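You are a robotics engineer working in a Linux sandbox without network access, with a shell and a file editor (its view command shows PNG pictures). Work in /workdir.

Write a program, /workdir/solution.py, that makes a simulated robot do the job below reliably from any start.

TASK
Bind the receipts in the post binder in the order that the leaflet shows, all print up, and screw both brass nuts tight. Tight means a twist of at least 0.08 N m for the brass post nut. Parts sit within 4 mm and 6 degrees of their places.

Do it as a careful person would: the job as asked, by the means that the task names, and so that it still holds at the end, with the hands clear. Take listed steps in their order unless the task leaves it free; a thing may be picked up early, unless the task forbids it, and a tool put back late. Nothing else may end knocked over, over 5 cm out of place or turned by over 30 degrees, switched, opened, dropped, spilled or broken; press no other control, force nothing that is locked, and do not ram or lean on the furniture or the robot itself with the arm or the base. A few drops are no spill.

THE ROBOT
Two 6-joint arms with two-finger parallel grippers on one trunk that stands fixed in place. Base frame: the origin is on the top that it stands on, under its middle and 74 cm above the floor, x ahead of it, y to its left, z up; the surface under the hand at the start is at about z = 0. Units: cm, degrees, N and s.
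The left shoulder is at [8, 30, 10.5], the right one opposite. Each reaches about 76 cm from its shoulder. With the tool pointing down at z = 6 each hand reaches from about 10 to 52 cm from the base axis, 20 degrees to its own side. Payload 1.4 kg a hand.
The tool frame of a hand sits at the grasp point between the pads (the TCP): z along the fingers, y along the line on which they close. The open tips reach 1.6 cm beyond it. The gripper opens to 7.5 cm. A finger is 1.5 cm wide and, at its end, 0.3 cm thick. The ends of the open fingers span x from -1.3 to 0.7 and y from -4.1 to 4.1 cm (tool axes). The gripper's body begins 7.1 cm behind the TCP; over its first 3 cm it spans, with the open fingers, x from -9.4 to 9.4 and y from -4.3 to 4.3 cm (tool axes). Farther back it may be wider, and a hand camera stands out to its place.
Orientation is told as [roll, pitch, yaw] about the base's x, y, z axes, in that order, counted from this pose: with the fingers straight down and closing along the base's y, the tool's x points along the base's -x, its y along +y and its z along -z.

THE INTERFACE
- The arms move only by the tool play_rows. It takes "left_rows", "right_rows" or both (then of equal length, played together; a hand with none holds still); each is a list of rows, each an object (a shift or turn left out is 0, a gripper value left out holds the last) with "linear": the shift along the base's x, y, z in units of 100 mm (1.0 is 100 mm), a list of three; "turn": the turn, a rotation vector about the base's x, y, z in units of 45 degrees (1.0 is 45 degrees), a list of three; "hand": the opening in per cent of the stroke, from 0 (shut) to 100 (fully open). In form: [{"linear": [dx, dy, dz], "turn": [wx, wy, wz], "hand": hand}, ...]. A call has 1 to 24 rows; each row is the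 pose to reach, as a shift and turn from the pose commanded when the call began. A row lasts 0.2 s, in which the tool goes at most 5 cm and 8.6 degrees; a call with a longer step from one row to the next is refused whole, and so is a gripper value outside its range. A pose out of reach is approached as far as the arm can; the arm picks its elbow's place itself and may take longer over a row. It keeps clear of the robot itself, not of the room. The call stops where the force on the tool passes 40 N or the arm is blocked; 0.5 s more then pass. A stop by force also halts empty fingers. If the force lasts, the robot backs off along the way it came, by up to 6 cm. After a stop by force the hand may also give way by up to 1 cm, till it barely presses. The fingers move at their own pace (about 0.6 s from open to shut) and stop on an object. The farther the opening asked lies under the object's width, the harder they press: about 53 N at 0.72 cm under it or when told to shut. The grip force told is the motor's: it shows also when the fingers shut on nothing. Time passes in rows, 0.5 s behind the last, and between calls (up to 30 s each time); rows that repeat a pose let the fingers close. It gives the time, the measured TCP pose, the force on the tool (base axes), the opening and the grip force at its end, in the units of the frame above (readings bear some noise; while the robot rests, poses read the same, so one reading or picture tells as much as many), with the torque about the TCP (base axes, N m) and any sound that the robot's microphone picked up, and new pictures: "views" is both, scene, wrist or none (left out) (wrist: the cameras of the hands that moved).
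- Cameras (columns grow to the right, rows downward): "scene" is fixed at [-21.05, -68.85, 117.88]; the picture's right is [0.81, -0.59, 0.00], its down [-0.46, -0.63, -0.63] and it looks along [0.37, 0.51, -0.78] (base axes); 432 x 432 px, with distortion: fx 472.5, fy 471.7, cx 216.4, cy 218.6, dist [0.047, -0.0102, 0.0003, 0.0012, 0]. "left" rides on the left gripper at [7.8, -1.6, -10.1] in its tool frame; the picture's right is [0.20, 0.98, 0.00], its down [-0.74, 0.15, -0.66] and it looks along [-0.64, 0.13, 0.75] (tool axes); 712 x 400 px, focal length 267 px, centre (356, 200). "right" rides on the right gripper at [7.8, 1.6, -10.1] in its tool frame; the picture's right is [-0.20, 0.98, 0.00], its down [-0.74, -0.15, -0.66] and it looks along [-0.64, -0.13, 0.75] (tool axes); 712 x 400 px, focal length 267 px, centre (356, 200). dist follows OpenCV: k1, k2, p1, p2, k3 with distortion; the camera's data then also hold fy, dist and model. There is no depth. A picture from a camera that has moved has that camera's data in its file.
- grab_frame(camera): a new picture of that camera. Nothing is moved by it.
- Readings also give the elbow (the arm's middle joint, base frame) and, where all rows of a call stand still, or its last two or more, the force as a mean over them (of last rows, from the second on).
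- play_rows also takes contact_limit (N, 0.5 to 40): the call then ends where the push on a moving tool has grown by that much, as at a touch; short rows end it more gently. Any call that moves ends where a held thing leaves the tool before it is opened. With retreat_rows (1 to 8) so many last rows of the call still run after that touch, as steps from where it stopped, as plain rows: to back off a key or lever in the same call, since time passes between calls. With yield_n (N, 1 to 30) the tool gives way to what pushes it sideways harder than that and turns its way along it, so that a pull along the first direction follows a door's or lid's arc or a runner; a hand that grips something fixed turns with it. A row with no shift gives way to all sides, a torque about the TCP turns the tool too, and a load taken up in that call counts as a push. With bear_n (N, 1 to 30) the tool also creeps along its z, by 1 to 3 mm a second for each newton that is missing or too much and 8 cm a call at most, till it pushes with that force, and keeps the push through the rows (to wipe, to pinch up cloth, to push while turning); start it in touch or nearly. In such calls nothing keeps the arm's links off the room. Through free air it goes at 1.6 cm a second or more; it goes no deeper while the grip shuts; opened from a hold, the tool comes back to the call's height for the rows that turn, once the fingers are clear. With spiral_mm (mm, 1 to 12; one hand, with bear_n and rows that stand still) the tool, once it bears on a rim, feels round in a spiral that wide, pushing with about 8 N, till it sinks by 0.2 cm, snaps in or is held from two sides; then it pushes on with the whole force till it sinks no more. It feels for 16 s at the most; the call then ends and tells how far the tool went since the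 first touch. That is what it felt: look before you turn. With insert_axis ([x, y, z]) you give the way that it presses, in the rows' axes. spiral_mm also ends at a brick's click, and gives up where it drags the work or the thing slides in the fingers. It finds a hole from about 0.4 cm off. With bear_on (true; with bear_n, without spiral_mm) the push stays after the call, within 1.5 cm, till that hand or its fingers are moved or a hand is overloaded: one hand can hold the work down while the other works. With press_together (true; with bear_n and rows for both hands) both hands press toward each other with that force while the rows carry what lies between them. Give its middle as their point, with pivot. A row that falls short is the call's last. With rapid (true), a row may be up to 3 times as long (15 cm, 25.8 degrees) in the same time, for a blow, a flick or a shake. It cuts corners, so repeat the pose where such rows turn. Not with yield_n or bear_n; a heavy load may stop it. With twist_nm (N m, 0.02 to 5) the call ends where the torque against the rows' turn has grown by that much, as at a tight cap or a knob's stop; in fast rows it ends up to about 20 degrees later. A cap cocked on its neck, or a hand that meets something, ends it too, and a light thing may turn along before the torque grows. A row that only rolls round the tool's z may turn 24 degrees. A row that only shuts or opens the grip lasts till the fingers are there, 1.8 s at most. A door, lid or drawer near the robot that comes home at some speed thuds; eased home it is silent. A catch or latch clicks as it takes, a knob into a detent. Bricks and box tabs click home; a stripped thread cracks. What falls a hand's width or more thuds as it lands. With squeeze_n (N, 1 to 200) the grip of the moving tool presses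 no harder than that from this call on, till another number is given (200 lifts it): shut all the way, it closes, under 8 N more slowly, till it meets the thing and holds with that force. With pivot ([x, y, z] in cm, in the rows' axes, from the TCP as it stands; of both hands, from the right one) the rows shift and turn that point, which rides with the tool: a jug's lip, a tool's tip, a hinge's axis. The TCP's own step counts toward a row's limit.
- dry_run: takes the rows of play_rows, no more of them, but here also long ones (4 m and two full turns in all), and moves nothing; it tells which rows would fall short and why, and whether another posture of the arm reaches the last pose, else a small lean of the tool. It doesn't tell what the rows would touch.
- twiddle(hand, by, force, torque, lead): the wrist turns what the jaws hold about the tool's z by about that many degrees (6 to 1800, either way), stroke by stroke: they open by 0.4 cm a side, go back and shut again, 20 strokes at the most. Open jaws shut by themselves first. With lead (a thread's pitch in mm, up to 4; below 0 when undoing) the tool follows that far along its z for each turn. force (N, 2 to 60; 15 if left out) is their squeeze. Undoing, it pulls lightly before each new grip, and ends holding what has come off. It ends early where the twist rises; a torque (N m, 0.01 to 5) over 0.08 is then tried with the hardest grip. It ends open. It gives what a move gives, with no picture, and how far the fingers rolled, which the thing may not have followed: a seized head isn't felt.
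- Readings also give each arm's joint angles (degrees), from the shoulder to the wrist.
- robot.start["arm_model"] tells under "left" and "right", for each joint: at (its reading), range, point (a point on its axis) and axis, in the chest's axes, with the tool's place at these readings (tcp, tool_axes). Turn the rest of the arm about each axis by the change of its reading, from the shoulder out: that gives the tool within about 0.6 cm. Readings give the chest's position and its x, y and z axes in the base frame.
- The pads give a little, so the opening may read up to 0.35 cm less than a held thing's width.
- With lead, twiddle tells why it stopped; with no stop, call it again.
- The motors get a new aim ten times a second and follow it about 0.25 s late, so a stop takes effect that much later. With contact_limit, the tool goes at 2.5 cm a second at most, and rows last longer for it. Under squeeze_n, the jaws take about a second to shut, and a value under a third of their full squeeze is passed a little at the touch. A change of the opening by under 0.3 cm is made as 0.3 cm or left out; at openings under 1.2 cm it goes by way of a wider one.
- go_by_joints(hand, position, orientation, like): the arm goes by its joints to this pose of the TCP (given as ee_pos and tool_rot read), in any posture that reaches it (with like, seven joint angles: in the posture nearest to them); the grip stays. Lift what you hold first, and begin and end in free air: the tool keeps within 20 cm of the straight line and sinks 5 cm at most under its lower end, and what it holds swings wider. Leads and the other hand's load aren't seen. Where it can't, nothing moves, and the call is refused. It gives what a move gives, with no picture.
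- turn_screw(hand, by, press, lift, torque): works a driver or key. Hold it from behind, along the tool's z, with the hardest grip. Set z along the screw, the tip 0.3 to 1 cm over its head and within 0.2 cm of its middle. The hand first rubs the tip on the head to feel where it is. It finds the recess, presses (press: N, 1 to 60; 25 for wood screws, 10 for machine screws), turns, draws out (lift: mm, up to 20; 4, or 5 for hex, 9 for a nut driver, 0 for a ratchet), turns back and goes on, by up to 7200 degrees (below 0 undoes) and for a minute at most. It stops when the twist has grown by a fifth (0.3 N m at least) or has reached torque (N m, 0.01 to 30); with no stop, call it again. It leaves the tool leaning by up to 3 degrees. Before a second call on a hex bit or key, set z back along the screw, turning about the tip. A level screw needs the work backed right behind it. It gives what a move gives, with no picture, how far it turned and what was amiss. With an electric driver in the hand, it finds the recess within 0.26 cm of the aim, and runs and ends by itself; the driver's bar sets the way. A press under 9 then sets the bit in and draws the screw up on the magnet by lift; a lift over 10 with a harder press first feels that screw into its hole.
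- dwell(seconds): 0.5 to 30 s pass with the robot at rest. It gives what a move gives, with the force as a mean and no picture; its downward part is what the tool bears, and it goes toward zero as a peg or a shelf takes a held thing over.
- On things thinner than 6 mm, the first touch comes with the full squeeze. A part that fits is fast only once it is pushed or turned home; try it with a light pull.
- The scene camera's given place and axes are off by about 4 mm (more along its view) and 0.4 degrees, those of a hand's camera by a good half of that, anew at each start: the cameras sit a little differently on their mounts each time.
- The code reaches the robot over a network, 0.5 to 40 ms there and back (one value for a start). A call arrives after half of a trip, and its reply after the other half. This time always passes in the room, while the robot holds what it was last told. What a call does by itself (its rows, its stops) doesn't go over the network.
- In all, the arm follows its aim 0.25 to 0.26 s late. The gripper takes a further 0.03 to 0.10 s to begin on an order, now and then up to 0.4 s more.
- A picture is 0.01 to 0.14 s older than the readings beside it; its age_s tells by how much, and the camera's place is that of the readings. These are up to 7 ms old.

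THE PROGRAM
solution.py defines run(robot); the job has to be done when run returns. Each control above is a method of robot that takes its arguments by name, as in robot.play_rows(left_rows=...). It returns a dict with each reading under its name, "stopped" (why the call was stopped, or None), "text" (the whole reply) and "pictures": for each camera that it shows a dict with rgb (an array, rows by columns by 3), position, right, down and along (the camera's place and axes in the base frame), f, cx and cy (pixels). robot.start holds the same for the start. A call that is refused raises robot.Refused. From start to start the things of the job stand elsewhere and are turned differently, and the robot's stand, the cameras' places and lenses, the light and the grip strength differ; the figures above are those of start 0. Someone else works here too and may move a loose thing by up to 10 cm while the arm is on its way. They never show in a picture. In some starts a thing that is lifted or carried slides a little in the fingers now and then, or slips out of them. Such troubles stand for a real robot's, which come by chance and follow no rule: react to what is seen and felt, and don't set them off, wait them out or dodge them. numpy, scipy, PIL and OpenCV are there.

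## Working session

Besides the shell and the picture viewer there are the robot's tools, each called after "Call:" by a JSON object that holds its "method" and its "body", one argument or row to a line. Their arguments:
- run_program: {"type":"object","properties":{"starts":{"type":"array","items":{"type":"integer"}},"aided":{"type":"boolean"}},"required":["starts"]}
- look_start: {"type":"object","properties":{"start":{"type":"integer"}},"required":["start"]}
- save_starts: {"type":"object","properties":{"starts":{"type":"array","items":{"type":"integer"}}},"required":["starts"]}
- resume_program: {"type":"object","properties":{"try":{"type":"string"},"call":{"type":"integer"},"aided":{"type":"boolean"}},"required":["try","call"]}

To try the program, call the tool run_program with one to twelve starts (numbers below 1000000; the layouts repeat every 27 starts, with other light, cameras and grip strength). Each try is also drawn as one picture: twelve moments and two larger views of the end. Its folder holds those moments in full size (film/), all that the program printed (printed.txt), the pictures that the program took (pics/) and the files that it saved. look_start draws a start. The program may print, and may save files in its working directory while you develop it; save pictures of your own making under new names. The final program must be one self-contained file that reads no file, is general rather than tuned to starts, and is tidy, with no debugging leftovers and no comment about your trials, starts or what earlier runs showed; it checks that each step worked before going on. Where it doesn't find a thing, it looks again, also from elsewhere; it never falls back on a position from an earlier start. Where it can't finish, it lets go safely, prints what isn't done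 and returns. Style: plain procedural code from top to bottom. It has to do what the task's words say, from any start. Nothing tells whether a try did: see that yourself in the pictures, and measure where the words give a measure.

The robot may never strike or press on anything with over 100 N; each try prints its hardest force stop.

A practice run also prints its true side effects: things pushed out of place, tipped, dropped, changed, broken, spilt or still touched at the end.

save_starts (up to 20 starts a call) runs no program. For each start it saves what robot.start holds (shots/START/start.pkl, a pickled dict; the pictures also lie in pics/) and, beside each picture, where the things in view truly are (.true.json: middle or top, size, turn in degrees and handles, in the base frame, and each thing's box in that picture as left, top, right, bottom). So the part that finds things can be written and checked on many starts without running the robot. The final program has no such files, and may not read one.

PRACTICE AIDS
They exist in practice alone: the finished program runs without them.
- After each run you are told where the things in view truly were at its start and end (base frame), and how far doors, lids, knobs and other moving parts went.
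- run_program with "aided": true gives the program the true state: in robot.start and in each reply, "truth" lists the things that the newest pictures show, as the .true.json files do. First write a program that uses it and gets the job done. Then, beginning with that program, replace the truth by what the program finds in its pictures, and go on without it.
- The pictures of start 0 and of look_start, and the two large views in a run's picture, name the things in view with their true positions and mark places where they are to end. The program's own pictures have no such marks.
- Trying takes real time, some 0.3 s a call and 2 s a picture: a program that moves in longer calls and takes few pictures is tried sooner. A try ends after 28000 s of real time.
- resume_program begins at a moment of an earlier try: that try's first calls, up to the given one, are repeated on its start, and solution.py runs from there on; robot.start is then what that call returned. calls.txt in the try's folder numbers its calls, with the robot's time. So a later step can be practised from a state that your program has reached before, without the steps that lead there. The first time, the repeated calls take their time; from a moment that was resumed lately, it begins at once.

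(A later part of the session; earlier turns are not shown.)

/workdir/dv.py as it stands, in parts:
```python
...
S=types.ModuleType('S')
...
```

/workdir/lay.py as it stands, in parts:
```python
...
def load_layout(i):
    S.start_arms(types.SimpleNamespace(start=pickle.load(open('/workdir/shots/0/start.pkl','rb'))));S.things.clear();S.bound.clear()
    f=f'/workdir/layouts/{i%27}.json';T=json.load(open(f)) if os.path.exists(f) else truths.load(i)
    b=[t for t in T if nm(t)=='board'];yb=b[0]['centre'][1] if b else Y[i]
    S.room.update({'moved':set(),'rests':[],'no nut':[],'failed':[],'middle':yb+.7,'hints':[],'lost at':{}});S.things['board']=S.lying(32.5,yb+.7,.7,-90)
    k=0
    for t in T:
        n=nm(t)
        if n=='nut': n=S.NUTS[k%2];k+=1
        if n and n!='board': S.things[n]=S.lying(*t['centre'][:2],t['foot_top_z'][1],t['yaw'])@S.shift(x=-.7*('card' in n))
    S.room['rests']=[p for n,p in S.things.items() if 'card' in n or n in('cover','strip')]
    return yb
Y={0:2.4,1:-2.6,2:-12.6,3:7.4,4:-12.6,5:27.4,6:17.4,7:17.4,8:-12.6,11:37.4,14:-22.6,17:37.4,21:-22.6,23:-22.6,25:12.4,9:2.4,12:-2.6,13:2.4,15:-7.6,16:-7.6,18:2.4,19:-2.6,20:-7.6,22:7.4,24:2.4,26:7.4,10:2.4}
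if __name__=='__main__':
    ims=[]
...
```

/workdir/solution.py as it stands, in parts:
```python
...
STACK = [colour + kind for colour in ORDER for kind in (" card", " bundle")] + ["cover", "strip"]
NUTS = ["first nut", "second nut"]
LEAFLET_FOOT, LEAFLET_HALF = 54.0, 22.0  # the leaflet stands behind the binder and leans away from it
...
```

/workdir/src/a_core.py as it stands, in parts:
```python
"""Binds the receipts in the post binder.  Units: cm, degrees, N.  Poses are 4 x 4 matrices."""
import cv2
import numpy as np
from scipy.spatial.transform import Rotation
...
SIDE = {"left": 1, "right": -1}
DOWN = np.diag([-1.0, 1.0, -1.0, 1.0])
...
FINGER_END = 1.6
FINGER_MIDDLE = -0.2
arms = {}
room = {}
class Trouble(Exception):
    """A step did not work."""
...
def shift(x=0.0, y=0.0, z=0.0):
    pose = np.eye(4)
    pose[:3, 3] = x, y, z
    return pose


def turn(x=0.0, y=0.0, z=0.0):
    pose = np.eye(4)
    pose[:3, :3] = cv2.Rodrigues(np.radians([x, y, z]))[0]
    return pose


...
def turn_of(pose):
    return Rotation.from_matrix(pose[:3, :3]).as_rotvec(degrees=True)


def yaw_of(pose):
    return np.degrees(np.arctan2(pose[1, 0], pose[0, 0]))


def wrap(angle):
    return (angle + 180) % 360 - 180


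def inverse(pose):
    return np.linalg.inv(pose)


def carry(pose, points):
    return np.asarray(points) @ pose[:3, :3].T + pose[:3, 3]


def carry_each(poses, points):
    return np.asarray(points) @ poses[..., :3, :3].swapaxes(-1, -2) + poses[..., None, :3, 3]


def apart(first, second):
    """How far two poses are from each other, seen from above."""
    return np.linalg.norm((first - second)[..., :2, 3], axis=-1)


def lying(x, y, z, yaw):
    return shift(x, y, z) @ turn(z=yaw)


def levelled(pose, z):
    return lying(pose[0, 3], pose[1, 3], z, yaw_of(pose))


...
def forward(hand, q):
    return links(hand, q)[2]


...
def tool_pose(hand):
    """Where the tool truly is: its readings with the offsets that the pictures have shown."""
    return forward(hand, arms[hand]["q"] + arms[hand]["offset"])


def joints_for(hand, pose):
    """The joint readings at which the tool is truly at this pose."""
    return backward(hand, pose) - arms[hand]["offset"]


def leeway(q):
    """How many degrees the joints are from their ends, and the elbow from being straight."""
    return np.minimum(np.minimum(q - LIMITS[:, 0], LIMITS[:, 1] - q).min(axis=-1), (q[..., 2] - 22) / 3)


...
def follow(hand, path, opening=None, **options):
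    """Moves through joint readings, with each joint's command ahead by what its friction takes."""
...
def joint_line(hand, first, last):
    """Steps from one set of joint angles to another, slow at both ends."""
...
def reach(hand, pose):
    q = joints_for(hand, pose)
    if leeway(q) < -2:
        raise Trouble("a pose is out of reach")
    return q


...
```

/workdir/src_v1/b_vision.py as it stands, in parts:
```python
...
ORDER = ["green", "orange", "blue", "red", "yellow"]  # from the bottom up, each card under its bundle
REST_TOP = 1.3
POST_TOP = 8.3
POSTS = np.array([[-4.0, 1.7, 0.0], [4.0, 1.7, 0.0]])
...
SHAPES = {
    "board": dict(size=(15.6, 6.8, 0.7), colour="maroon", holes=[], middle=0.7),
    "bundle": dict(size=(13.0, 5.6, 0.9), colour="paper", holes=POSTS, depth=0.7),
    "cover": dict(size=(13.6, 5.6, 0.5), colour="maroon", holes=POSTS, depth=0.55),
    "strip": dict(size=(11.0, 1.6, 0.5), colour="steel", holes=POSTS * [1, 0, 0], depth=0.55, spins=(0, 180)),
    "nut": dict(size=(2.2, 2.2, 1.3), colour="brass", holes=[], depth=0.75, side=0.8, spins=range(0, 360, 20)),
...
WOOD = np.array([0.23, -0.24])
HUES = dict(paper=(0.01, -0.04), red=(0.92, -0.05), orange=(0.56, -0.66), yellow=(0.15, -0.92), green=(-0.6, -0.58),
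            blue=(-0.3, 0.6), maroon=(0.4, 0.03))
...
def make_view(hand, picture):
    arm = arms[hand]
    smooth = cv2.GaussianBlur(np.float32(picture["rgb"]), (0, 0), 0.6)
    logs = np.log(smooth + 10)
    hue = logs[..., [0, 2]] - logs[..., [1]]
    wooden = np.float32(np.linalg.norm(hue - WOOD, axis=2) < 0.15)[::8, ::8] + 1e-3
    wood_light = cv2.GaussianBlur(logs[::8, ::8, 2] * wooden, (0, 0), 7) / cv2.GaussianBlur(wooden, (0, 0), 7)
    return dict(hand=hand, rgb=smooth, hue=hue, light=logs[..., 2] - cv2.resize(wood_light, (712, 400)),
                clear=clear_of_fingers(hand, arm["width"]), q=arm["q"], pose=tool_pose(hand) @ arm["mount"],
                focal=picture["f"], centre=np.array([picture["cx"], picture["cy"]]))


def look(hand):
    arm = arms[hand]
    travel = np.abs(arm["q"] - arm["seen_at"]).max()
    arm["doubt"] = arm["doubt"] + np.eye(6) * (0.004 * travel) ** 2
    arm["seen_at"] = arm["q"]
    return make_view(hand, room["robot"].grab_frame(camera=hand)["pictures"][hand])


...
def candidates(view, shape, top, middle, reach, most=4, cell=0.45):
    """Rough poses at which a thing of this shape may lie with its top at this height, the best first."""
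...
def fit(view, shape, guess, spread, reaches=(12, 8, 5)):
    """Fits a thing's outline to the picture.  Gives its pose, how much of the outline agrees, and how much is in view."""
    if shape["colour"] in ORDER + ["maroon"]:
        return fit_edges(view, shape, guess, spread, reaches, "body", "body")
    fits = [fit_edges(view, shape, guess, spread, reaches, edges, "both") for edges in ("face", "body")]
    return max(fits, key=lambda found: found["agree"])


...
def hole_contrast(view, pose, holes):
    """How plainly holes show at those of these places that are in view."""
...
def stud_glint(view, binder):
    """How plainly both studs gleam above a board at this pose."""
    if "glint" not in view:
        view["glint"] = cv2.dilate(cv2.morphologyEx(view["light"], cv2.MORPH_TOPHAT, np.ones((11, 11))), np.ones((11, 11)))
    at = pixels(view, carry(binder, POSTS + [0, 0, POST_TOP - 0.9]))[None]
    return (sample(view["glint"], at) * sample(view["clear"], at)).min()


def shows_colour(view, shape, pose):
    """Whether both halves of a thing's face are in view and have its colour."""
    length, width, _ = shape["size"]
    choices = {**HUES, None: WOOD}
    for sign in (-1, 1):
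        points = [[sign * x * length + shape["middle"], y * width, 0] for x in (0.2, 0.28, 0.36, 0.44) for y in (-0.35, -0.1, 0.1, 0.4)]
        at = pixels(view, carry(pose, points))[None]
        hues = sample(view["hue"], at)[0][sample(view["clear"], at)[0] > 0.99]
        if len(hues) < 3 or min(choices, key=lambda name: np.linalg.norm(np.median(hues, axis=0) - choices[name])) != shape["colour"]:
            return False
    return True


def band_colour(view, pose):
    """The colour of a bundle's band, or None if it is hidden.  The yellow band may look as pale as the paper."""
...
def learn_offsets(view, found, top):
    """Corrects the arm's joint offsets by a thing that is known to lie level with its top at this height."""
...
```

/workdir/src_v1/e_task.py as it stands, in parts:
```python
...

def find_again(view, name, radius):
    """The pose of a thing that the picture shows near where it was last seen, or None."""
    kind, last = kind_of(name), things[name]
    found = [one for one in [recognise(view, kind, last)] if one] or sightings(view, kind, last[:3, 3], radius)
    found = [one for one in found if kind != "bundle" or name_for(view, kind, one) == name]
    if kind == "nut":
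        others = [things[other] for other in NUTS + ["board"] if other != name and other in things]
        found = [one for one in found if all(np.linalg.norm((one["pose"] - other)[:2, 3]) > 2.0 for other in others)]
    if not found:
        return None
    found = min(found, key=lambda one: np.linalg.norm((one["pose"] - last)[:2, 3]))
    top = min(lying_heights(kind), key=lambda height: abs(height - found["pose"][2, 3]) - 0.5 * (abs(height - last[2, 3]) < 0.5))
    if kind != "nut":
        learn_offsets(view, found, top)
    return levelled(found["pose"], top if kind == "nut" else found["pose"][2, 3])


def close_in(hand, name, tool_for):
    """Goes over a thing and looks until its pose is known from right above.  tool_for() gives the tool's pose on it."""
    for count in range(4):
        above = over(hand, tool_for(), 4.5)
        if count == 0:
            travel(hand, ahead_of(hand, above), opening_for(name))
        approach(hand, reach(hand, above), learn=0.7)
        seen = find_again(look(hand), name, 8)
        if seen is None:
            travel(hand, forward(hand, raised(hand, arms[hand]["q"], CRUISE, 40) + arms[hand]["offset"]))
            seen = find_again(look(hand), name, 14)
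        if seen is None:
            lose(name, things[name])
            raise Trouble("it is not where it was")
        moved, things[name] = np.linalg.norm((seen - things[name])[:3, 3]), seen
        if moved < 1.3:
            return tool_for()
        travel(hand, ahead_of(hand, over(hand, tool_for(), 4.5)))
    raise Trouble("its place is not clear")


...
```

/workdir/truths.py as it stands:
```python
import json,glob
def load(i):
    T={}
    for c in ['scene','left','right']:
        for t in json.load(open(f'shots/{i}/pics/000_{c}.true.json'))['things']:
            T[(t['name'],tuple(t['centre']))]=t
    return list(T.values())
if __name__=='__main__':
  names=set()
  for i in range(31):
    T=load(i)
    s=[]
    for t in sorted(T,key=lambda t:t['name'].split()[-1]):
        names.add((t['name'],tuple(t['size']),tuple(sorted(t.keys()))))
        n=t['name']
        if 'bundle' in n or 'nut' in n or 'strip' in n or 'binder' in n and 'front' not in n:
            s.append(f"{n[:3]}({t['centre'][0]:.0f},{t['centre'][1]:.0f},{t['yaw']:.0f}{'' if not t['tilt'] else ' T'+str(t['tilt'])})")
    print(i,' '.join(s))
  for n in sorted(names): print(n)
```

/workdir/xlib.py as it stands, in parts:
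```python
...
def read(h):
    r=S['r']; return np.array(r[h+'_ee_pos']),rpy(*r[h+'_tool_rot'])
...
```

```bash
cd /workdir; python3 - <<'E'
p='src/b_vision.py';s=open(p).read()
s=s.replace('''    hue = logs[..., [0, 2]] - logs[..., [1]]
    wooden = np.float32(np.linalg.norm(hue - WOOD, axis=2) < 0.15)[::8, ::8] + 1e-3
    wood_light = cv2.GaussianBlur(logs[::8, ::8, 2] * wooden, (0, 0), 7) / cv2.GaussianBlur(wooden, (0, 0), 7)
''','''    hue = logs[..., [0, 2]] - logs[..., [1]]
    overexposed = np.clip((smooth[..., 0] - 243) / 8, 0, 1) * np.clip((0.8 - smooth[..., 2] / smooth[..., 0]) / 0.1, 0, 1)
    hue[..., 0] += overexposed * np.clip((245 - smooth[..., 1]) / 150, 0, 0.25)
    wooden = np.linalg.norm(hue - WOOD, axis=2)[::8, ::8] < 0.15
    if wooden.mean() > 0.1:
        hue -= np.float32(np.median(hue[::8, ::8][wooden], axis=0) - WOOD)
    wooden = np.float32(wooden) + 1e-3
    wood_light = cv2.GaussianBlur(logs[::8, ::8, 2] * wooden, (0, 0), 7) / cv2.GaussianBlur(wooden, (0, 0), 7)
''')
s=s.replace("(0.004 * travel) ** 2","(0.007 * travel) ** 2")
s=s.replace('''def shows_colour(view, shape, pose):
    """Whether both halves of a thing's face are in view and have its colour."""
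    length, width, _ = shape["size"]
    choices = {**HUES, None: WOOD}
''','''def shows_colour(view, shape, pose, halves=2):
    """Whether so many halves of a thing's face are in view, and none has a wrong colour."""
    length, width, _ = shape["size"]
    choices, colours = {**HUES, None: WOOD}, []
''')
s=s.replace('''        if len(hues) < 3 or min(choices, key=lambda name: np.linalg.norm(np.median(hues, axis=0) - choices[name])) != shape["colour"]:
            return False
    return True
''','''        if len(hues) >= 3:
            colours.append(min(choices, key=lambda name: np.linalg.norm(np.median(hues, axis=0) - choices[name])))
    return len(colours) >= halves and set(colours) == {shape["colour"]}
''')
open(p,'w').write(s)
E
cat > src/c_find.py <<'E'


# ---------------------------------------------------------------- finding things

STACK = [colour + kind for colour in ORDER for kind in (" card", " bundle")] + ["cover", "strip"]
NUTS = ["first nut", "second nut"]
LEAFLET_FOOT, LEAFLET_HALF = 54.0, 22.0  # the leaflet stands behind the binder and leans away from it
RIGHT_END, LEFT_END = -54.0, 50.0  # this job's part of the table, counted from the binder

things = {}  # the poses of the loose things whose places are known, and of the board
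bound = []  # the things that are on the posts, from the bottom up


def kind_of(name):
    return name if name in SHAPES else name.split()[-1]


def shape_of(name):
    return SHAPES[kind_of(name)]


def lying_heights(kind):
    """The heights at which a thing's top may be, the likelier first."""
    height = SHAPES[kind]["size"][2]
    return [height] if kind in ("board", "bundle", "nut") else [height + REST_TOP, height]


def turned_round(shape, pose):
    return pose @ shift(x=shape["middle"]) @ turn(z=180) @ shift(x=-shape["middle"])


def marks(view, kind, pose):
    """How plainly the holes or studs that tell a thing's way round show at this pose."""
    if kind == "board":
        return stud_glint(view, pose)
    return hole_contrast(view, pose, [np.zeros(3)] if kind == "nut" else SHAPES[kind]["holes"])


def recognise(view, kind, guess, expected=False):
    """Fits a thing of this kind near a rough pose, or gives None.  Of a thing that is expected there, less need be in view."""
    shape = SHAPES[kind]
    painted = shape["colour"] in HUES
    if painted and not shows_colour(view, shape, guess, 1):
        return None
    spread = {"nut": [1, 1, 0.2, 1, 1, 0.1], "strip": [1, 1, 0.7, 1, 3, 5]}.get(kind, [1, 1, 1, 4, 4, 5])
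    found = fit(view, shape, guess, spread)
    other = turned_round(shape, found["pose"])
    if painted and marks(view, kind, other) > max(marks(view, kind, found["pose"]), 0.4):
        found = fit(view, shape, other, spread, (4,))
    if found["agree"] < 0.78 or found["seen"] < (0.45 if expected else 0.6) or marks(view, kind, found["pose"]) < (0.25 if expected else 0.4):
        return None
    return found if not painted or shows_colour(view, shape, found["pose"], 1 if expected else 2) else None


def in_work_area(point):
    """Whether a point lies on the part of the table that belongs to this job, in front of the leaflet."""
    if "middle" not in room:
        return point[0] > 0
    aside = point[1] - room["middle"]
    return 0 < point[0] < (LEAFLET_FOOT if abs(aside) < LEAFLET_HALF - 3 else 72) and RIGHT_END < aside < LEFT_END


def is_taken(pose, name=None):
    """Whether another thing is known to lie at this pose."""
    return any(apart(pose, place) < (2.0 if other in NUTS else 3.0) for other, place in things.items() if other != name)


def name_for(view, kind, found):
    """Which of the job's things a sighting is, or None."""
    if kind == "bundle":
        colour = band_colour(view, found["pose"])
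        return colour and colour + " bundle"
    if kind == "nut":
        if is_taken(found["pose"]) or any(apart(found["pose"], place) < 2.5 for place in room["no nut"]):
            return None
        return next((name for name in NUTS if name in missing()), None)
    return kind


def lose(name, place):
    things.pop(name, None)
    room["lost at"][name] = place[:2, 3]


def missing():
    return [name for name in ["board"] + STACK + NUTS if name not in things and name not in bound]


def take_stock(view):
    """Notes where those things lie that the picture shows and whose places are not known, and where one seems to lie."""
    middle = view["pose"][:3, 3] + 22 * view["pose"][:3, 2]
    for kind in dict.fromkeys(kind_of(name) for name in missing()):
        top = lying_heights(kind)[0]
        for guess in candidates(view, SHAPES[kind], top, middle, 26, 2 if "card" in kind else 5):
            if not in_work_area(guess[:3, 3]) or "board" in things and apart(guess, things["board"]) < 4:
                continue
            found = recognise(view, kind, guess)
            if found is None:
                if kind in METAL_KINDS or shows_colour(view, SHAPES[kind], guess, 1):
                    room["hints"].append((kind, guess))
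                continue
            name = name_for(view, kind, found)
            if name not in missing():
                continue
            if kind not in METAL_KINDS and name not in room["moved"]:
                learn_offsets(view, found, top)
            things[name] = levelled(found["pose"], top)
            if name == "board":
                room.setdefault("middle", things[name][1, 3])
                if "cover" in things and apart(things["cover"], things[name]) < 4:
                    del things["cover"]
            elif top > REST_TOP and name not in room["moved"]:
                room["rests"].setdefault(name, things[name])


def find_again(view, name, radius):
    """The pose of a thing that the picture shows near where it was last seen, or None."""
    kind, last = kind_of(name), things[name]
    top = last[2, 3]
    for guess in [last] + sorted(candidates(view, SHAPES[kind], top, last[:3, 3], radius), key=lambda pose: apart(pose, last)):
        if kind != "nut" and abs(wrap(yaw_of(guess) - yaw_of(last))) > 90:
            guess = turned_round(SHAPES[kind], guess)
        found = recognise(view, kind, guess, expected=apart(guess, last) < 3.5)
        if found is None or is_taken(found["pose"], name) or kind == "bundle" and name_for(view, kind, found) != name:
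            continue
        if kind == "nut":
            return levelled(found["pose"], top)
        top = min(lying_heights(kind), key=lambda height: abs(height - found["pose"][2, 3]) - 0.5 * (abs(height - top) < 0.5))
        learn_offsets(view, found, top)
        return levelled(found["pose"], found["pose"][2, 3])
    return None
E
sed -i 's/^NUTS = \["first nut", "second nut"\]/&\nMETAL_KINDS = ("nut", "strip")/' src/c_find.py
cat > src/d_plan.py <<'E'


# ---------------------------------------------------------------- ways through the room

BOARD_TOP = SHAPES["board"]["size"][2]
CRUISE = 13.5
FINGERS = np.array([(x, y, z) for x in (-1, 0.6) for y in (-3.9, -2, 0, 2, 3.9) for z in (FINGER_END, -2.5)])
PALM = np.array([(x, y, -7.1) for x in (-9.4, -6, -3, 0, 3) for y in (-4.3, 0, 4.3)]
                + [(x, y, z) for x, z in ((9.4, -8.7), (10.8, -10.4), (6.2, -11.5)) for y in (-3.8, 0, 3.8)])
BODY = np.vstack([FINGERS, PALM])
PILLARS = [(6, 30, 7.4, 17), (6, -30, 7.4, 17), (0, 0, 6.0, 200)]  # the robot's own shoulders and trunk: x, y, radius, height


def shoulder_of(hand):
    return np.array([6.0, 30 * SIDE[hand]])


def other_than(hand):
    return "left" if hand == "right" else "right"


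def bearing_of(hand, point):
    """The direction of a point from a shoulder, and its distance."""
    x, y = point[:2] - shoulder_of(hand)
    return np.degrees(np.arctan2(y, x)), np.hypot(x, y)


def nearest_hand(point):
    return min(SIDE, key=lambda hand: abs(bearing_of(hand, point)[1] - 24))


def stack_height():
    """The height of what is on the posts, above the board."""
    return sum(shape_of(name)["size"][2] for name in bound if name not in NUTS)


def footprint(name):
    length, width, height = shape_of(name)["size"]
    ends = (-length / 2, length / 2 + 1.4 * ("card" in name))
    return np.array([(x, y, -height) for x in np.linspace(*ends, 7) for y in (-width / 2, 0, width / 2)])


def gap_to(points, pose, name):
    """How far, seen from above, a set of points, or each of many, is from a thing."""
    shape = shape_of(name)
    local = carry(inverse(pose), points)[..., :2] - [shape["middle"], 0]
    return (np.abs(local) - np.array(shape["size"][:2]) / 2).max(axis=-1).min(axis=-1)


def is_clear(points, floor=-1.0, at_binder=False):
    """Whether a set of points, or each of many, keeps off the table, the robot's trunk, the leaflets and the binder."""
    x, y, z = np.moveaxis(points, -1, 0)
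    hit = z < floor
    for middle_x, middle_y, radius, height in PILLARS:
        hit |= (np.hypot(x - middle_x, y - middle_y) < radius) & (z < height)
    aside = np.abs(y - room["middle"]) if "middle" in room else 0
    hit |= ((aside < LEAFLET_HALF) | (aside > 55)) & (x > LEAFLET_FOOT - 0.5 + z / 2)
    if "board" in things and not at_binder:
        along, across, up = np.moveaxis(carry(inverse(things["board"]), points), -1, 0)
        margin = 0.3 if floor < 0 else 2.5
        hit |= (np.abs(along - 0.7) < 7.3 + margin) & (np.abs(across) < 2.8 + margin) & (up < stack_height() + 1)
        hit |= (np.hypot(np.abs(along) - 4, across - 1.7) < 1.7 + margin) & (up < POST_TOP + 0.3)
    return ~hit.any(axis=-1)


def leaned(hand, pose):
    """The pose, with the fingers tilted away from the shoulder as far as it takes to reach it; or None."""
    outward = bearing_of(hand, pose[:3, 3])[0]
    for lean in range(0, 42, 2):
        tilted = turn(z=outward) @ turn(y=-lean) @ turn(z=-outward) @ pose
        tilted[:3, 3] = pose[:3, 3]
        if leeway(joints_for(hand, tilted)) > 1.5:
            return tilted
    return None


def raised(hand, q, height, furthest):
    """Joint readings for the tool at this height above where it is at q, drawn in as far as need be."""
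    pose = forward(hand, q + arms[hand]["offset"])
    outward = pose[:2, 3] - shoulder_of(hand)
    radius = np.linalg.norm(outward)
    for inward in np.arange(max(radius - furthest, 0), 45, 2.0):
        higher = leaned(hand, shift(*-outward / radius * inward, max(height - pose[2, 3], 0)) @ pose)
        if higher is not None and np.linalg.norm(turn_of(higher @ inverse(pose))) < 5 + inward:
            return joints_for(hand, higher)
    return q


def travel(hand, pose, opening=None):
    """Takes the tool to a pose in free air, by the lowest way that keeps it and what it holds clear of things."""
    arm = arms[hand]
    first, last = arm["q"], reach(hand, pose)
    points = BODY if arm["holds"] is None else np.vstack([BODY, carry(arm["grasped"], footprint(arm["holds"]))])
    up, down = (raised(hand, q, CRUISE, 99) for q in (first, last))
    out, back = (raised(hand, q, CRUISE + 1, 30) for q in (first, last))
    ways = []
    for stops in ([], [down], [up], [up, down], [up, out, back, down]):
        corners = [first, *stops, last]
        path = [q for a, b in zip(corners, corners[1:]) if np.abs(a - b).max() > 0.01 for q in joint_line(hand, a, b)]
        ways.append((sum(not is_clear(carry(forward(hand, q + arm["offset"]), points), floor=2.8) for q in path[1:-2]), path))
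    if not follow(hand, min(ways, key=lambda way: way[0])[1], opening):
        raise Trouble("a move was stopped")


def facing(hand, bearing, radius, height, lean=0):
    """The pose with the tool at this bearing and distance from the shoulder."""
    return shift(*shoulder_of(hand), height) @ turn(z=bearing) @ shift(x=radius) @ turn(y=-lean) @ DOWN


def make_way_for(hand):
    """Moves the other arm aside."""
    other = other_than(hand)
    beside = SIDE[other] * room.get("middle", 0) + 25
    aside = leaned(other, facing(other, SIDE[other] * np.clip(np.degrees(np.arctan2(beside, 19)), 0, 70), 19, 13))
    if np.linalg.norm((tool_pose(other) - aside)[:3, 3]) > 5:
        travel(other, aside)


def look_at(hand, point, height=12.5):
    """Takes a picture from where a point on the table shows best: beside the shut fingers, and from straight above."""
    bearing, choices = bearing_of(hand, point)[0], []
    for radius in range(16, 56, 2):
        pose = leaned(hand, facing(hand, bearing, radius, height, -10 * (radius < 18)))
        if pose is not None and (radius == 16 or is_clear(carry(shift(x=2) @ pose, BODY))):
            _, down, along = carry(inverse(pose @ arms[hand]["mount"]), [*point[:2], 1])
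            choices.append((abs(np.degrees(np.arctan2(down, along)) + 19), pose))
    make_way_for(hand)
    travel(hand, min(choices, key=lambda choice: choice[0])[1], opening=0)
    return look(hand)


def likely_place(name):
    """Where to look first: where a thing was lost, else on its side of the binder."""
    aside = 0 if name in ("board", "strip") else -24 if kind_of(name) in ("bundle", "nut") else 28
    return room["lost at"].get(name, np.array([36, room.get("middle", 0) + aside]))


def survey(wanted, most=30):
    """Looks over the table, at the most promising places first, until it is known where these things are."""
    visited = []
    for _ in range(most):
        sought = [name for name in missing() if name in wanted]
        if not sought:
            return
        kinds = [kind_of(name) for name in sought]
        hints = [pose[:2, 3] for kind, pose in room["hints"] if kind in kinds and not is_taken(pose)]
        grid = [np.array([x, room.get("middle", 0) + y]) for x in (15, 30, 45, 58) for y in range(-45, 46, 15)]
        places = [(place, 0) for place in grid] + [(place, 25) for place in hints]
        places += [(room["lost at"][name], 40) for name in sought if name in room["lost at"]]
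        choices = []
        for place, promise in places:
            gaps = np.linalg.norm(np.reshape(visited, (-1, 2)) - place, axis=1)
            if in_work_area(place) and not (gaps < 5).any():
                far = min(np.linalg.norm(place - likely_place(name)) for name in sought)
                choices.append((0.7 * far + np.maximum(24 - gaps, 0).sum() - promise, place))
        if not choices:
            return
        visited.append(min(choices, key=lambda choice: choice[0])[1])
        room["hints"] = [hint for hint in room["hints"] if np.linalg.norm(hint[1][:2, 3] - visited[-1]) > 5]
        take_stock(look_at(nearest_hand(visited[-1]), visited[-1]))


# ---------------------------------------------------------------- choosing a grip

LEANS = (0, 8, 16, 24, 32, 39, -10, -20)
RELAY = 16  # what laying a thing down on its way costs, in the units of strain


def opening_for(name):
    return min(shape_of(name)["size"][1] + 2.6, 7.3)


def grip_on(name, spin, lean, along=0.0):
    """The tool's pose in a thing's frame.  It leans about the line on which the fingers close."""
    depth = shape_of(name)["depth"] - (0 if name in NUTS else 0.75 * abs(np.sin(np.radians(lean))))
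    return shift(along, 0, -depth) @ turn(z=spin) @ turn(y=-lean) @ DOWN @ shift(-FINGER_MIDDLE, 0, -FINGER_END)


def spins_for(name):
    """The ways round in which the hand can take a thing, as far as they differ."""
    return (0, 180) if len(shape_of(name)["spins"]) == 1 else (0,)


def alike(name, poses):
    """For a pose, or for each of many, the poses in which a thing looks the same."""
    return poses[..., None, :, :] @ np.array([turn(z=spin) for spin in shape_of(name)["spins"]])


def strain(hand, name, poses, grip, lifts=(0, 4.5), at_binder=False, least=3.0):
    """How awkward a thing is to hold with this grip at each of these poses and so far above them; infinite if it can't be."""
    tools = poses @ grip
    room_left = np.min([leeway(joints_for(hand, shift(z=lift) @ tools)) for lift in lifts], axis=0)
    cost = 60 / np.clip(room_left, 1, 20) + np.abs(joints_for(hand, tools)[..., 5]) / 50
    body = carry_each(tools, BODY)
    possible = (room_left > least) & is_clear(body, at_binder=at_binder)
    if not at_binder:
        reach_out = opening_for(name) / 2 + 0.3
        tips = carry_each(tools, [(x, y, FINGER_END) for x in (-1, 0.6) for y in (-reach_out, reach_out)])
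        gap = np.min([gap_to(tips, things[other], other) for other in things if other != name], axis=0)
        cost += 60 * np.clip(0.6 - gap, 0, 1) + 8 * np.clip(3.5 - body[..., len(FINGERS):, 2].min(axis=-1), 0, 9)
    return np.where(possible, cost, np.inf)


def easiest(hand, name, pose, grip, **options):
    """The least strain of a grip among the poses that are like this one, and that pose."""
    poses = alike(name, pose)
    costs = strain(hand, name, poses, grip, **options)
    return costs.min(), poses[costs.argmin()]


def setbacks(name, hand, grip):
    """What it costs that a grip has failed before."""
    return 12 * sum(failed[:2] == (name, hand) and np.allclose(failed[2], grip) for failed in room["failed"])


def seat_of(name):
    """A thing's pose in the binder's frame when it has gone down the posts; a nut's when it starts on its stud."""
    if name in NUTS:
        return shift(*POSTS[NUTS.index(name)]) @ shift(z=POST_TOP - BOARD_TOP + 0.85)
    return shift(0, 1.7 * (name == "strip"), stack_height() + shape_of(name)["size"][2])


def rise_to_tips(name):
    """How far above its seat a thing is when it touches the tips of the studs."""
    return POST_TOP - BOARD_TOP + shape_of(name)["size"][2] - seat_of(name)[2, 3]


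def grips_for_binder(name):
    """The grips with which a hand can put a thing on the posts: cost, hand, grip and the thing's pose on the binder."""
    choices = []
    for hand in SIDE:
        binder = arms[hand].get("binder", things["board"])
        for spin in spins_for(name):
            for lean in LEANS:
                grip = grip_on(name, spin, lean)
                cost, pose = easiest(hand, name, binder @ seat_of(name), grip, lifts=(0.3, rise_to_tips(name) + 1.6), at_binder=True, least=4)
                if cost < np.inf:
                    choices.append((cost + abs(lean) / 2 + lean ** 2 / 40 + setbacks(name, hand, grip), hand, grip, inverse(binder) @ pose))
    return sorted(choices, key=lambda choice: choice[0])


def grips_for_moving(name):
    """The grips with which a hand can lift a thing from where it lies: cost, hand and grip."""
    choices, length = [], shape_of(name)["size"][0]
    for hand in SIDE:
        for spin in spins_for(name):
            alike_ones = []
            for along in (0,) if name in NUTS else np.array([0, -0.2, 0.2, -0.37, 0.37]) * length:
                for lean in LEANS:
                    grip = grip_on(name, spin, lean, along)
                    cost = easiest(hand, name, things[name], grip)[0] + abs(lean) / 3 + 2 * abs(along) + setbacks(name, hand, grip)
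                    if cost < np.inf:
                        alike_ones.append((cost, hand, grip))
            choices += sorted(alike_ones, key=lambda choice: choice[0])[:4]
    return choices


def free_spots(name, near):
    """Poses on the bare table where a thing could be laid down, and for each the cost of its narrowness and its distance from a point."""
    others = [(pose, other) for other, pose in things.items() if other != name] + [(pose, "cover") for pose in room["rests"].values()]
    yaws = range(0, 360 // len(shape_of(name)["spins"]), 20)
    spots = np.array([shift(x, room["middle"] + y, shape_of(name)["size"][2]) for x in range(12, 51, 2) for y in range(-48, 21, 2)])
    spots = (spots[:, None] @ np.array([turn(z=yaw) for yaw in yaws])).reshape(-1, 4, 4)
    points = carry_each(spots, footprint(name))
    gap = np.min([gap_to(points, *other) for other in others], axis=0)
    free = is_clear(points) & (gap > 1.4) & (points[..., 0].min(axis=-1) > 9) & (points[..., 0].max(axis=-1) < LEAFLET_FOOT - 2)
    return spots[free], 4 * np.maximum(4.5 - gap[free], 0) + 0.1 * np.linalg.norm(spots[free, :2, 3] - near, axis=1)


def plan_relay(name, binder_grips):
    """The cost, hand, grip and spot with which to move a thing on its way to the binder.  The cost is infinite if there is none."""
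    spots, narrowness = free_spots(name, things[name][:2, 3])

    def holding(hand, grip, least):
        return strain(hand, name, alike(name, spots), grip, least=least)

    onward = narrowness + np.min([cost + holding(hand, grip, 6).min(axis=1) for cost, hand, grip, _ in binder_grips[:5]], axis=0)
    plain = [holding(hand, grip_on(name, spin, lean), 6).min(axis=1) for hand in SIDE for spin in spins_for(name) for lean in (0, 16)]
    again = np.min([costs + (costs + onward).min(initial=np.inf) for costs in plain], axis=0)
    onward = np.minimum(onward, narrowness + again + RELAY)
    best = (np.inf, None, None, None)
    for cost, hand, grip in grips_for_moving(name) if len(spots) else []:
        costs = cost + holding(hand, grip, 4) + onward[:, None] + RELAY
        best = min(best, (costs.min(), hand, grip, alike(name, spots).reshape(-1, 4, 4)[costs.argmin()]), key=lambda plan: plan[0])
    return best


def plan_binding(name, binder_grips):
    """The cost, hand, grip and seat with which to put a thing straight on the posts."""
    plans = [(cost + easiest(hand, name, things[name], grip)[0], hand, grip, seat) for cost, hand, grip, seat in binder_grips]
    return min(plans, key=lambda plan: plan[0])
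E
python3 - <<'E'
p='/workdir/src/e_task.py';s=open(p).read()
a=s.index('def find_again(view');b=s.index('def close_in(')
s=s[:a]+s[b:];open(p,'w').write(s)
p='/workdir/lay.py';s=open(p).read()
s=s.replace("if __name__","Y.update({9:7.4,13:7.4,18:7.4,24:7.4,10:7.4,3:12.4,15:-2.6,16:-2.6,20:-2.6,22:7.4,26:7.4})\nif __name__")
s=s.replace("S.room['rests']=[p for n,p in S.things.items() if 'card' in n or n in('cover','strip')]","S.room['rests']={n:p for n,p in S.things.items() if 'card' in n or n in('cover','strip')}")
open(p,'w').write(s)
E
cat > t8.py <<'E'
from lay import *
def desc(g): 
    z=g[:3,2];return '%s%d%s'%('F' if g[0,0]>0 else 'n',round(np.degrees(np.arcsin(z[0]*-np.sign(g[0,0])))),'' if abs(g[0,3])<1.6 else '@%.0f'%g[0,3])
ims=[]
for i in [int(x) for x in sys.argv[1:]] or range(27):
    yb=load_layout(i);out=[];t0=time.time();nrel=0
    for n in S.STACK+S.NUTS:
        if n not in S.things: continue
        G=S.grips_for_binder(n);s=''
        for _ in range(3):
            c,h,g,seat=S.plan_binding(n,G)
            p=S.plan_relay(n,G) if c>G[0][0]+S.RELAY+9 else (np.inf,)
            if c<=p[0] and c<np.inf: s+=h[0].upper()+desc(g)+('!' if c>60 else '');break
            if p[0]==np.inf: s+='NONE';break
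            s+=p[1][0].upper()+desc(p[2])+('!' if p[0]>90 else '')+'>';S.things[n]=p[3];nrel+=1
        out.append(s);del S.things[n];S.bound.append(n)
    print(i,round(yb),' '.join(out),'| %d %.0fs'%(nrel,time.time()-t0))
E
python3 t8.py
```

```text
0 2 Ln0 Rn0>RF8 Ln8 Rn-10>Ln8 Ln0 NONE Ln8 Ln8 Ln0 Rn0>Ln8 Ln8 Rn16 Rn16 Rn0 | 3 6s
1 -3 Ln-10>RF0 RF8 Ln8 Rn0>RF8 Ln8 RF-10>RF8 Ln8 Ln8 Ln0@2>RF8 RF8 Ln8 Rn8 Rn16 Rn16 | 4 6s
2 -13 Ln0>RF0 Rn0>RF0 Ln24 RF0 Rn8>RF0 Ln24 RF-10 Ln0>RF0 RF0 Ln24 Rn8 Rn0 Rn0 | 4 9s
3 12 Ln0 Rn0>Ln0 Ln0 Ln0 Ln0@5>Ln0 RF0>Ln0 Ln0 RF24 Ln-10@3>Ln0 Rn16>Ln0 Ln8 Ln0 Rn24>Ln0 Rn16 | 6 10s
4 -13 Ln0>RF0 RF8 Ln24 Rn-10 RF0 RF0 Ln24 RF0 RF0 RF0 Ln24 Rn0 Rn0 Rn0 | 1 5s
5 27 Ln0 RF32>Ln0 Ln8 Ln0 Ln0 Ln8 Ln8 LF0 Ln0 Ln0 Ln16 Ln0 NONE Rn16>Ln0 | 2 5s
6 17 Ln0 Rn0>Ln8 Ln8 RF32>Ln0 Ln0 LF0 Ln0 LF0 Ln0 LF8 Ln8 Ln0 Rn32>Ln0 Ln0 | 3 5s
7 17 Ln0 Ln8 Ln0 LF0 Ln-20 RF0>Ln0 Ln0 Ln0 Ln0 Ln8 Ln8 Ln0 Ln0 Ln-20 | 1 5s
8 -13 Ln0>RF0 Rn0>RF0 Ln24 RF0 Ln0>RF0 RF0 Ln24 RF-10 RF-10 Rn-10 Ln24 Rn0 Rn-10 | 3 7s
9 7 Ln0 RF16 Ln0 Rn0>Ln0 Ln0@2>Ln0 Rn16>Ln0 Ln0 Rn0>Ln0 Ln0@5>Ln0 Rn0>Ln0 Ln8 Ln16 Ln0 Rn16 | 6 8s
10 7 Ln0 Rn0>Ln0 Ln0 Ln0 Ln0 RF16 Ln0 RF16 Ln-10>Ln0 Rn8>Ln0 Ln0 Ln8 Ln0 Rn24 | 3 6s
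11 37 Ln0 LF0 Ln32>Ln0 Ln0 Ln0 NONE Ln8 Ln-20 Ln0 Ln0 NONE Ln0 Ln0 Ln0 | 1 3s
12 -3 Ln0@2>RF8 RF8 Ln8 RF8 Ln8 RF0 Ln8 RF8 Ln-10>RF8 Rn0>RF8 Ln8 Ln16 Rn8 Rn0 | 3 4s
13 7 Ln-10>Ln0 Rn24>Ln0 Ln0 Ln0 Ln0 Rn0>Ln0 Ln0 Ln0 Ln-10>Ln0 Ln24 Ln8 Ln0 Ln0 Rn16 | 4 7s
14 -23 Rn0 RF0 Rn24>Rn0 Rn0 Rn0 Rn0 Rn8 Rn-10 Rn0 Rn32@-6>Rn0 Ln24>RF0 Rn0 Rn0 Rn0 | 3 4s
15 -3 Ln0@2>RF8 RF8 Ln8 Rn0>RF8 Ln8 RF8 Ln8 RF8 Ln-10>RF8 Rn0>RF8 Ln8 Rn8 Rn16 Rn24 | 4 7s
16 -3 Ln8 RF8 Ln8 Rn-10>RF8 RF16 RF8 Ln8 RF8 Ln-10>RF8 Rn16>RF8 Ln8 Rn8 Rn8 Rn0 | 3 4s
17 37 Ln0 LF-20 Ln24>Ln0 LF0 Ln0 LF0 Ln8 Ln-10@5>Ln0 Ln0 LF0 Ln32@-6>Ln0 Ln0 Ln0 Rn32>Ln0 | 4 6s
18 7 Ln0 Rn0>Ln0 Ln0 Rn0>Ln8 Ln0@2>Ln0 RF16 Ln0 Ln0 Ln0@5>Ln0 Ln24 Ln8 Ln-10@-2>Ln0 Ln0 Rn-10 | 5 8s
19 -3 Ln8 Rn0>RF8 Ln8 RF8 Rn0>RF8 Ln8 RF0 Ln-10>RF8 RF8 Ln8 Rn16 Rn8 Rn16 | 3 4s
20 -3 Ln8 RF0 Ln8 Rn0>RF8 Ln8 RF-10>RF8 Ln8 LF0>RF8 Ln8 Rn8>RF8 Ln8 Rn8 Rn8 Rn0 | 4 6s
21 -23 RF0 Rn8 Ln24>RF0 RF-10 Rn0 RF0 Rn8 RF-10@-5>RF0 RF0 RF0 Ln8>RF0 Rn0 Rn32>Rn0 Rn0 | 4 5s
22 7 Ln0 RF16 Ln0 Rn0>Ln0 Ln-10@3>Ln0 RF16 Ln0 Ln0 Ln-10>Ln0 RF16 Ln8 Ln8 Rn24 Rn16 | 3 5s
23 -23 Rn0 RF32@4>RF0 Ln16>RF0 Rn0 Rn0 Rn0 Rn8 Rn-10@5>Rn0 Rn0 Rn0 Ln8>RF0 Rn0 Rn0 Rn0 | 4 5s
24 7 Ln-20>Ln0 RF16 Ln0 Rn0>Ln8 Ln-20>Ln0 RF16 Ln0 Rn0>Ln0 Ln-10@5>Ln0 RF16 Ln8 Ln16@-3>Ln0 Ln-10 Rn16 | 6 7s
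25 12 Ln0 Rn0>Ln0 Ln0 Rn-10>Ln0 Ln-10@5>Ln0 Rn24>Ln0 Ln0 Ln0 Ln-10@5>Ln0 RF8>Ln0 Ln8 Ln0 Ln0 Ln0 | 6 8s
26 7 Ln0 RF16 Ln0 Ln16 Ln0 RF-10@-3>Ln0 Ln0 Rn0>Ln0 Ln0 RF16 Ln8 Ln0 Rn0>Ln0 Ln-10 | 3 4s
```

```bash
cd /workdir; cat > t16.py <<'E'
from lay import *
for i,n in ((5,'first nut'),(11,'cover'),(0,'blue bundle'),(11,'blue bundle'),(17,'cover')):
    load_layout(i);p=S.things[n];print(i,n,p[:3,3],S.yaw_of(p),[np.round(S.bearing_of(h,p[:3,3])) for h in S.SIDE])
    R=[]
    for h in S.SIDE:
      for spin in S.spins_for(n):
        for al in (0,) if 'nut' in n else (-5.5,-5,5,5.5):
          for lean in (32,39,44):
            T=S.alike(n,p)@S.grip_on(n,spin,lean,al);lw=S.leeway(S.joints_for(h,T));k=lw.argmax()
            R.append((round(lw[k],1),round(S.leeway(S.joints_for(h,S.shift(z=3)@T[k])),1),h,spin,al,lean,bool(S.is_clear(S.carry(T[k],S.BODY)))))
    print(sorted(R)[::-1][:4])
E
python3 t16.py | sed 's/np.float64//g'
```

```text
5 first nut [61.   2.   1.3] 165.0 [array([-27.,  62.]), array([30., 64.])]
[((14.4), (12.9), 'left', 0, 0, 44, False), ((11.1), (9.3), 'right', 0, 0, 44, True), ((10.3), (8.2), 'left', 0, 0, 39, False), ((5.5), (1.8), 'right', 0, 0, 39, False)]
11 cover [48.5 73.   1.8] -9.0 [array([45., 60.]), array([ 68., 111.])]
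[((4.9), (-0.2), 'left', 0, -5.5, 44, True), ((4.4), (-45.5), 'left', 0, -5, 44, True), ((-1.5), (-45.5), 'left', 0, -5.5, 39, True), ((-45.5), (-45.5), 'right', 0, 5.5, 44, True)]
0 blue bundle [ 61.9 -27.4   0.9] 103.0 [array([-46.,  80.]), array([ 3., 56.])]
[((-45.5), (-45.5), 'right', 180, -5, 44, False), ((-45.5), (-45.5), 'right', 180, -5, 39, False), ((-45.5), (-45.5), 'right', 180, -5, 32, False), ((-45.5), (-45.5), 'right', 180, -5.5, 44, False)]
11 blue bundle [59.7 -4.3  0.9] 79.0 [array([-33.,  64.]), array([26., 60.])]
[((9.2), (6.8), 'right', 0, -5.5, 44, False), ((8.8), (6.4), 'right', 0, -5, 44, False), ((6.3), (2.8), 'right', 0, -5.5, 39, False), ((5.8), (1.9), 'right', 0, -5, 39, False)]
17 cover [45.9 70.8  1.8] 1.0 [array([46., 57.]), array([ 68., 108.])]
[((17.8), (16.3), 'left', 0, -5.5, 44, True), ((17.5), (16.0), 'left', 0, -5, 44, True), ((15.7), (14.0), 'left', 0, -5.5, 39, True), ((15.4), (13.6), 'left', 0, -5, 39, True)]
```

```bash
cd /workdir; python3 - <<'E'
p='src/d_plan.py';s=open(p).read()
s=s.replace('''    aside = np.abs(y - room["middle"]) if "middle" in room else 0
    hit |= ((aside < LEAFLET_HALF) | (aside > 55)) & (x > LEAFLET_FOOT - 0.5 + z / 2)
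''','''    aside = y - room["middle"] if "middle" in room else 0
    hit |= ((np.abs(aside) < LEAFLET_HALF) | (aside < RIGHT_END - 3) | (aside > LEFT_END + 5)) & (x > LEAFLET_FOOT - 0.5 + z / 2)
''')
s=s.replace('''    return min(shape_of(name)["size"][1] + 2.6, 7.3)''','''    return min(shape_of(name)["size"][1] + 2.4, 7.5)''')
s=s.replace('''def strain(hand, name, poses, grip, lifts=(0, 4.5), at_binder=False, least=3.0):''','''def strain(hand, name, poses, grip, lifts=(0, 3), at_binder=False, least=3.0):''')
s=s.replace('''    body = carry_each(tools, BODY)
    possible = (room_left > least) & is_clear(body, at_binder=at_binder)
    if not at_binder:
        reach_out = opening_for(name) / 2 + 0.3
        tips = carry_each(tools, [(x, y, FINGER_END) for x in (-1, 0.6) for y in (-reach_out, reach_out)])
        gap = np.min([gap_to(tips, things[other], other) for other in things if other != name], axis=0)
        cost += 60 * np.clip(0.6 - gap, 0, 1) + 8 * np.clip(3.5 - body[..., len(FINGERS):, 2].min(axis=-1), 0, 9)
''','''    reach_out = opening_for(name) / 2 + 0.3
    palm = carry_each(tools, PALM)
    possible = (room_left > least) & is_clear(palm, at_binder=at_binder)
    possible &= is_clear(carry_each(tools, FINGERS * [1, reach_out / 3.9, 1]), at_binder=at_binder)
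    if not at_binder:
        tips = carry_each(tools, [(x, y, FINGER_END) for x in (-1, 0.6) for y in (-reach_out, reach_out)])
        gap = np.min([gap_to(tips, things[other], other) for other in things if other != name], axis=0)
        cost += 60 * np.clip(0.6 - gap, 0, 1) + 8 * np.maximum(3.5 - palm[..., 2].min(axis=-1), 0)
''')
a=s.index('def grips_for_moving');b=s.index('def free_spots')
s=s[:a]+'''def grips_for_moving(name):
    """The grips with which a hand can lift a thing from where it lies: cost, hand and grip.  A far one may be taken askew."""
    length, width, _ = shape_of(name)["size"]
    alongs = (0,) if name in NUTS else np.array([0, -0.2, 0.2, -0.37, 0.37]) * length
    for skews in (0,), (-12, 12, -21, 21) if width > 5 else ():
        choices = []
        for hand, spin in itertools.product(SIDE, spins_for(name)):
            grips = [(abs(lean) / 3 + 2 * abs(along) + abs(skew) / 2, grip_on(name, spin + skew, lean, along))
                     for lean, along, skew in itertools.product(LEANS, alongs, skews)]
            grips = [(cost + easiest(hand, name, things[name], grip)[0] + setbacks(name, hand, grip), hand, grip) for cost, grip in grips]
            choices += [choice for choice in sorted(grips, key=lambda choice: choice[0])[:4] if choice[0] < np.inf]
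        if choices:
            break
    return choices


'''+s[b:]
s=s.replace("LEANS = (0, 8, 16, 24, 32, 39, -10, -20)","LEANS = (0, 8, 16, 24, 32, 38, 42, -10, -20)")
s=s.replace('''def look_at(hand, point, height=12.5):
    """Takes a picture from where a point on the table shows best: beside the shut fingers, and from straight above."""''','''def look_at(hand, point, height=1.0):
    """Takes a picture from where a point at this height shows best, just short of the shut fingers."""''')
s=s.replace("facing(hand, bearing, radius, height, -10 * (radius < 18))","facing(hand, bearing, radius, 12.5 + height / 5, -10 * (radius < 18))")
s=s.replace("[*point[:2], 1])","[*point[:2], height])")
open(p,'w').write(s)
p='src/a_core.py';s=open(p).read()
s=s.replace("import cv2\n","import itertools\n\nimport cv2\n");open(p,'w').write(s)
E
python3 t8.py 0 5 11 17 24; cat > t17.py <<'E'
from lay import *
load_layout(0)
for ang in (90,70,50,30,0):
    rs=[]
    for r in np.arange(52,70,1.):
        b=np.radians(-10);S.things['blue bundle']=S.lying(6+r*np.cos(b),-30+r*np.sin(b),.9,ang-10)
        if S.grips_for_moving('blue bundle'): rs.append(r)
    print(ang,max(rs))
E
python3 t17.py
```

```text
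0 2 Ln0 Rn0>RF8 Ln8 Rn-10>Ln8 Ln0 NONE Ln8 Ln8 Ln0 Rn0>Ln8 Ln8 Rn16 Rn16 Rn0 | 3 7s
5 27 Ln0 RF32>Ln0 Ln8 Ln0 Ln0 Ln0 Ln0 LF0 Ln0 Ln0 Ln16 Ln0 Rn42>Ln0 Rn16>Ln0 | 3 6s
11 37 Ln0 LF0 Ln32>Ln0 Ln0 Ln0 Rn30@-6>LF0 Ln8 Ln-20 Ln0 Ln0 Ln35@-4>Ln0 Ln0 Ln0 Ln0 | 3 5s
17 37 Ln0 LF-20 Ln16 LF0 Ln0 LF0 Ln8 Ln-10@5>Ln0 Ln0 LF0 Ln32@-4>Ln0 Ln0 Ln0 Rn32>Ln0 | 3 7s
24 7 Ln-20>Ln0 RF16 Ln0 Rn0>Ln8 Ln-20>Ln0 RF16 Ln0 Rn0>Ln0 Ln-10@5>Ln0 RF16 Ln0 Ln16 Ln-10 Rn16 | 5 7s
90 55.0
70 59.0
50 65.0
30 68.0
0 69.0
```

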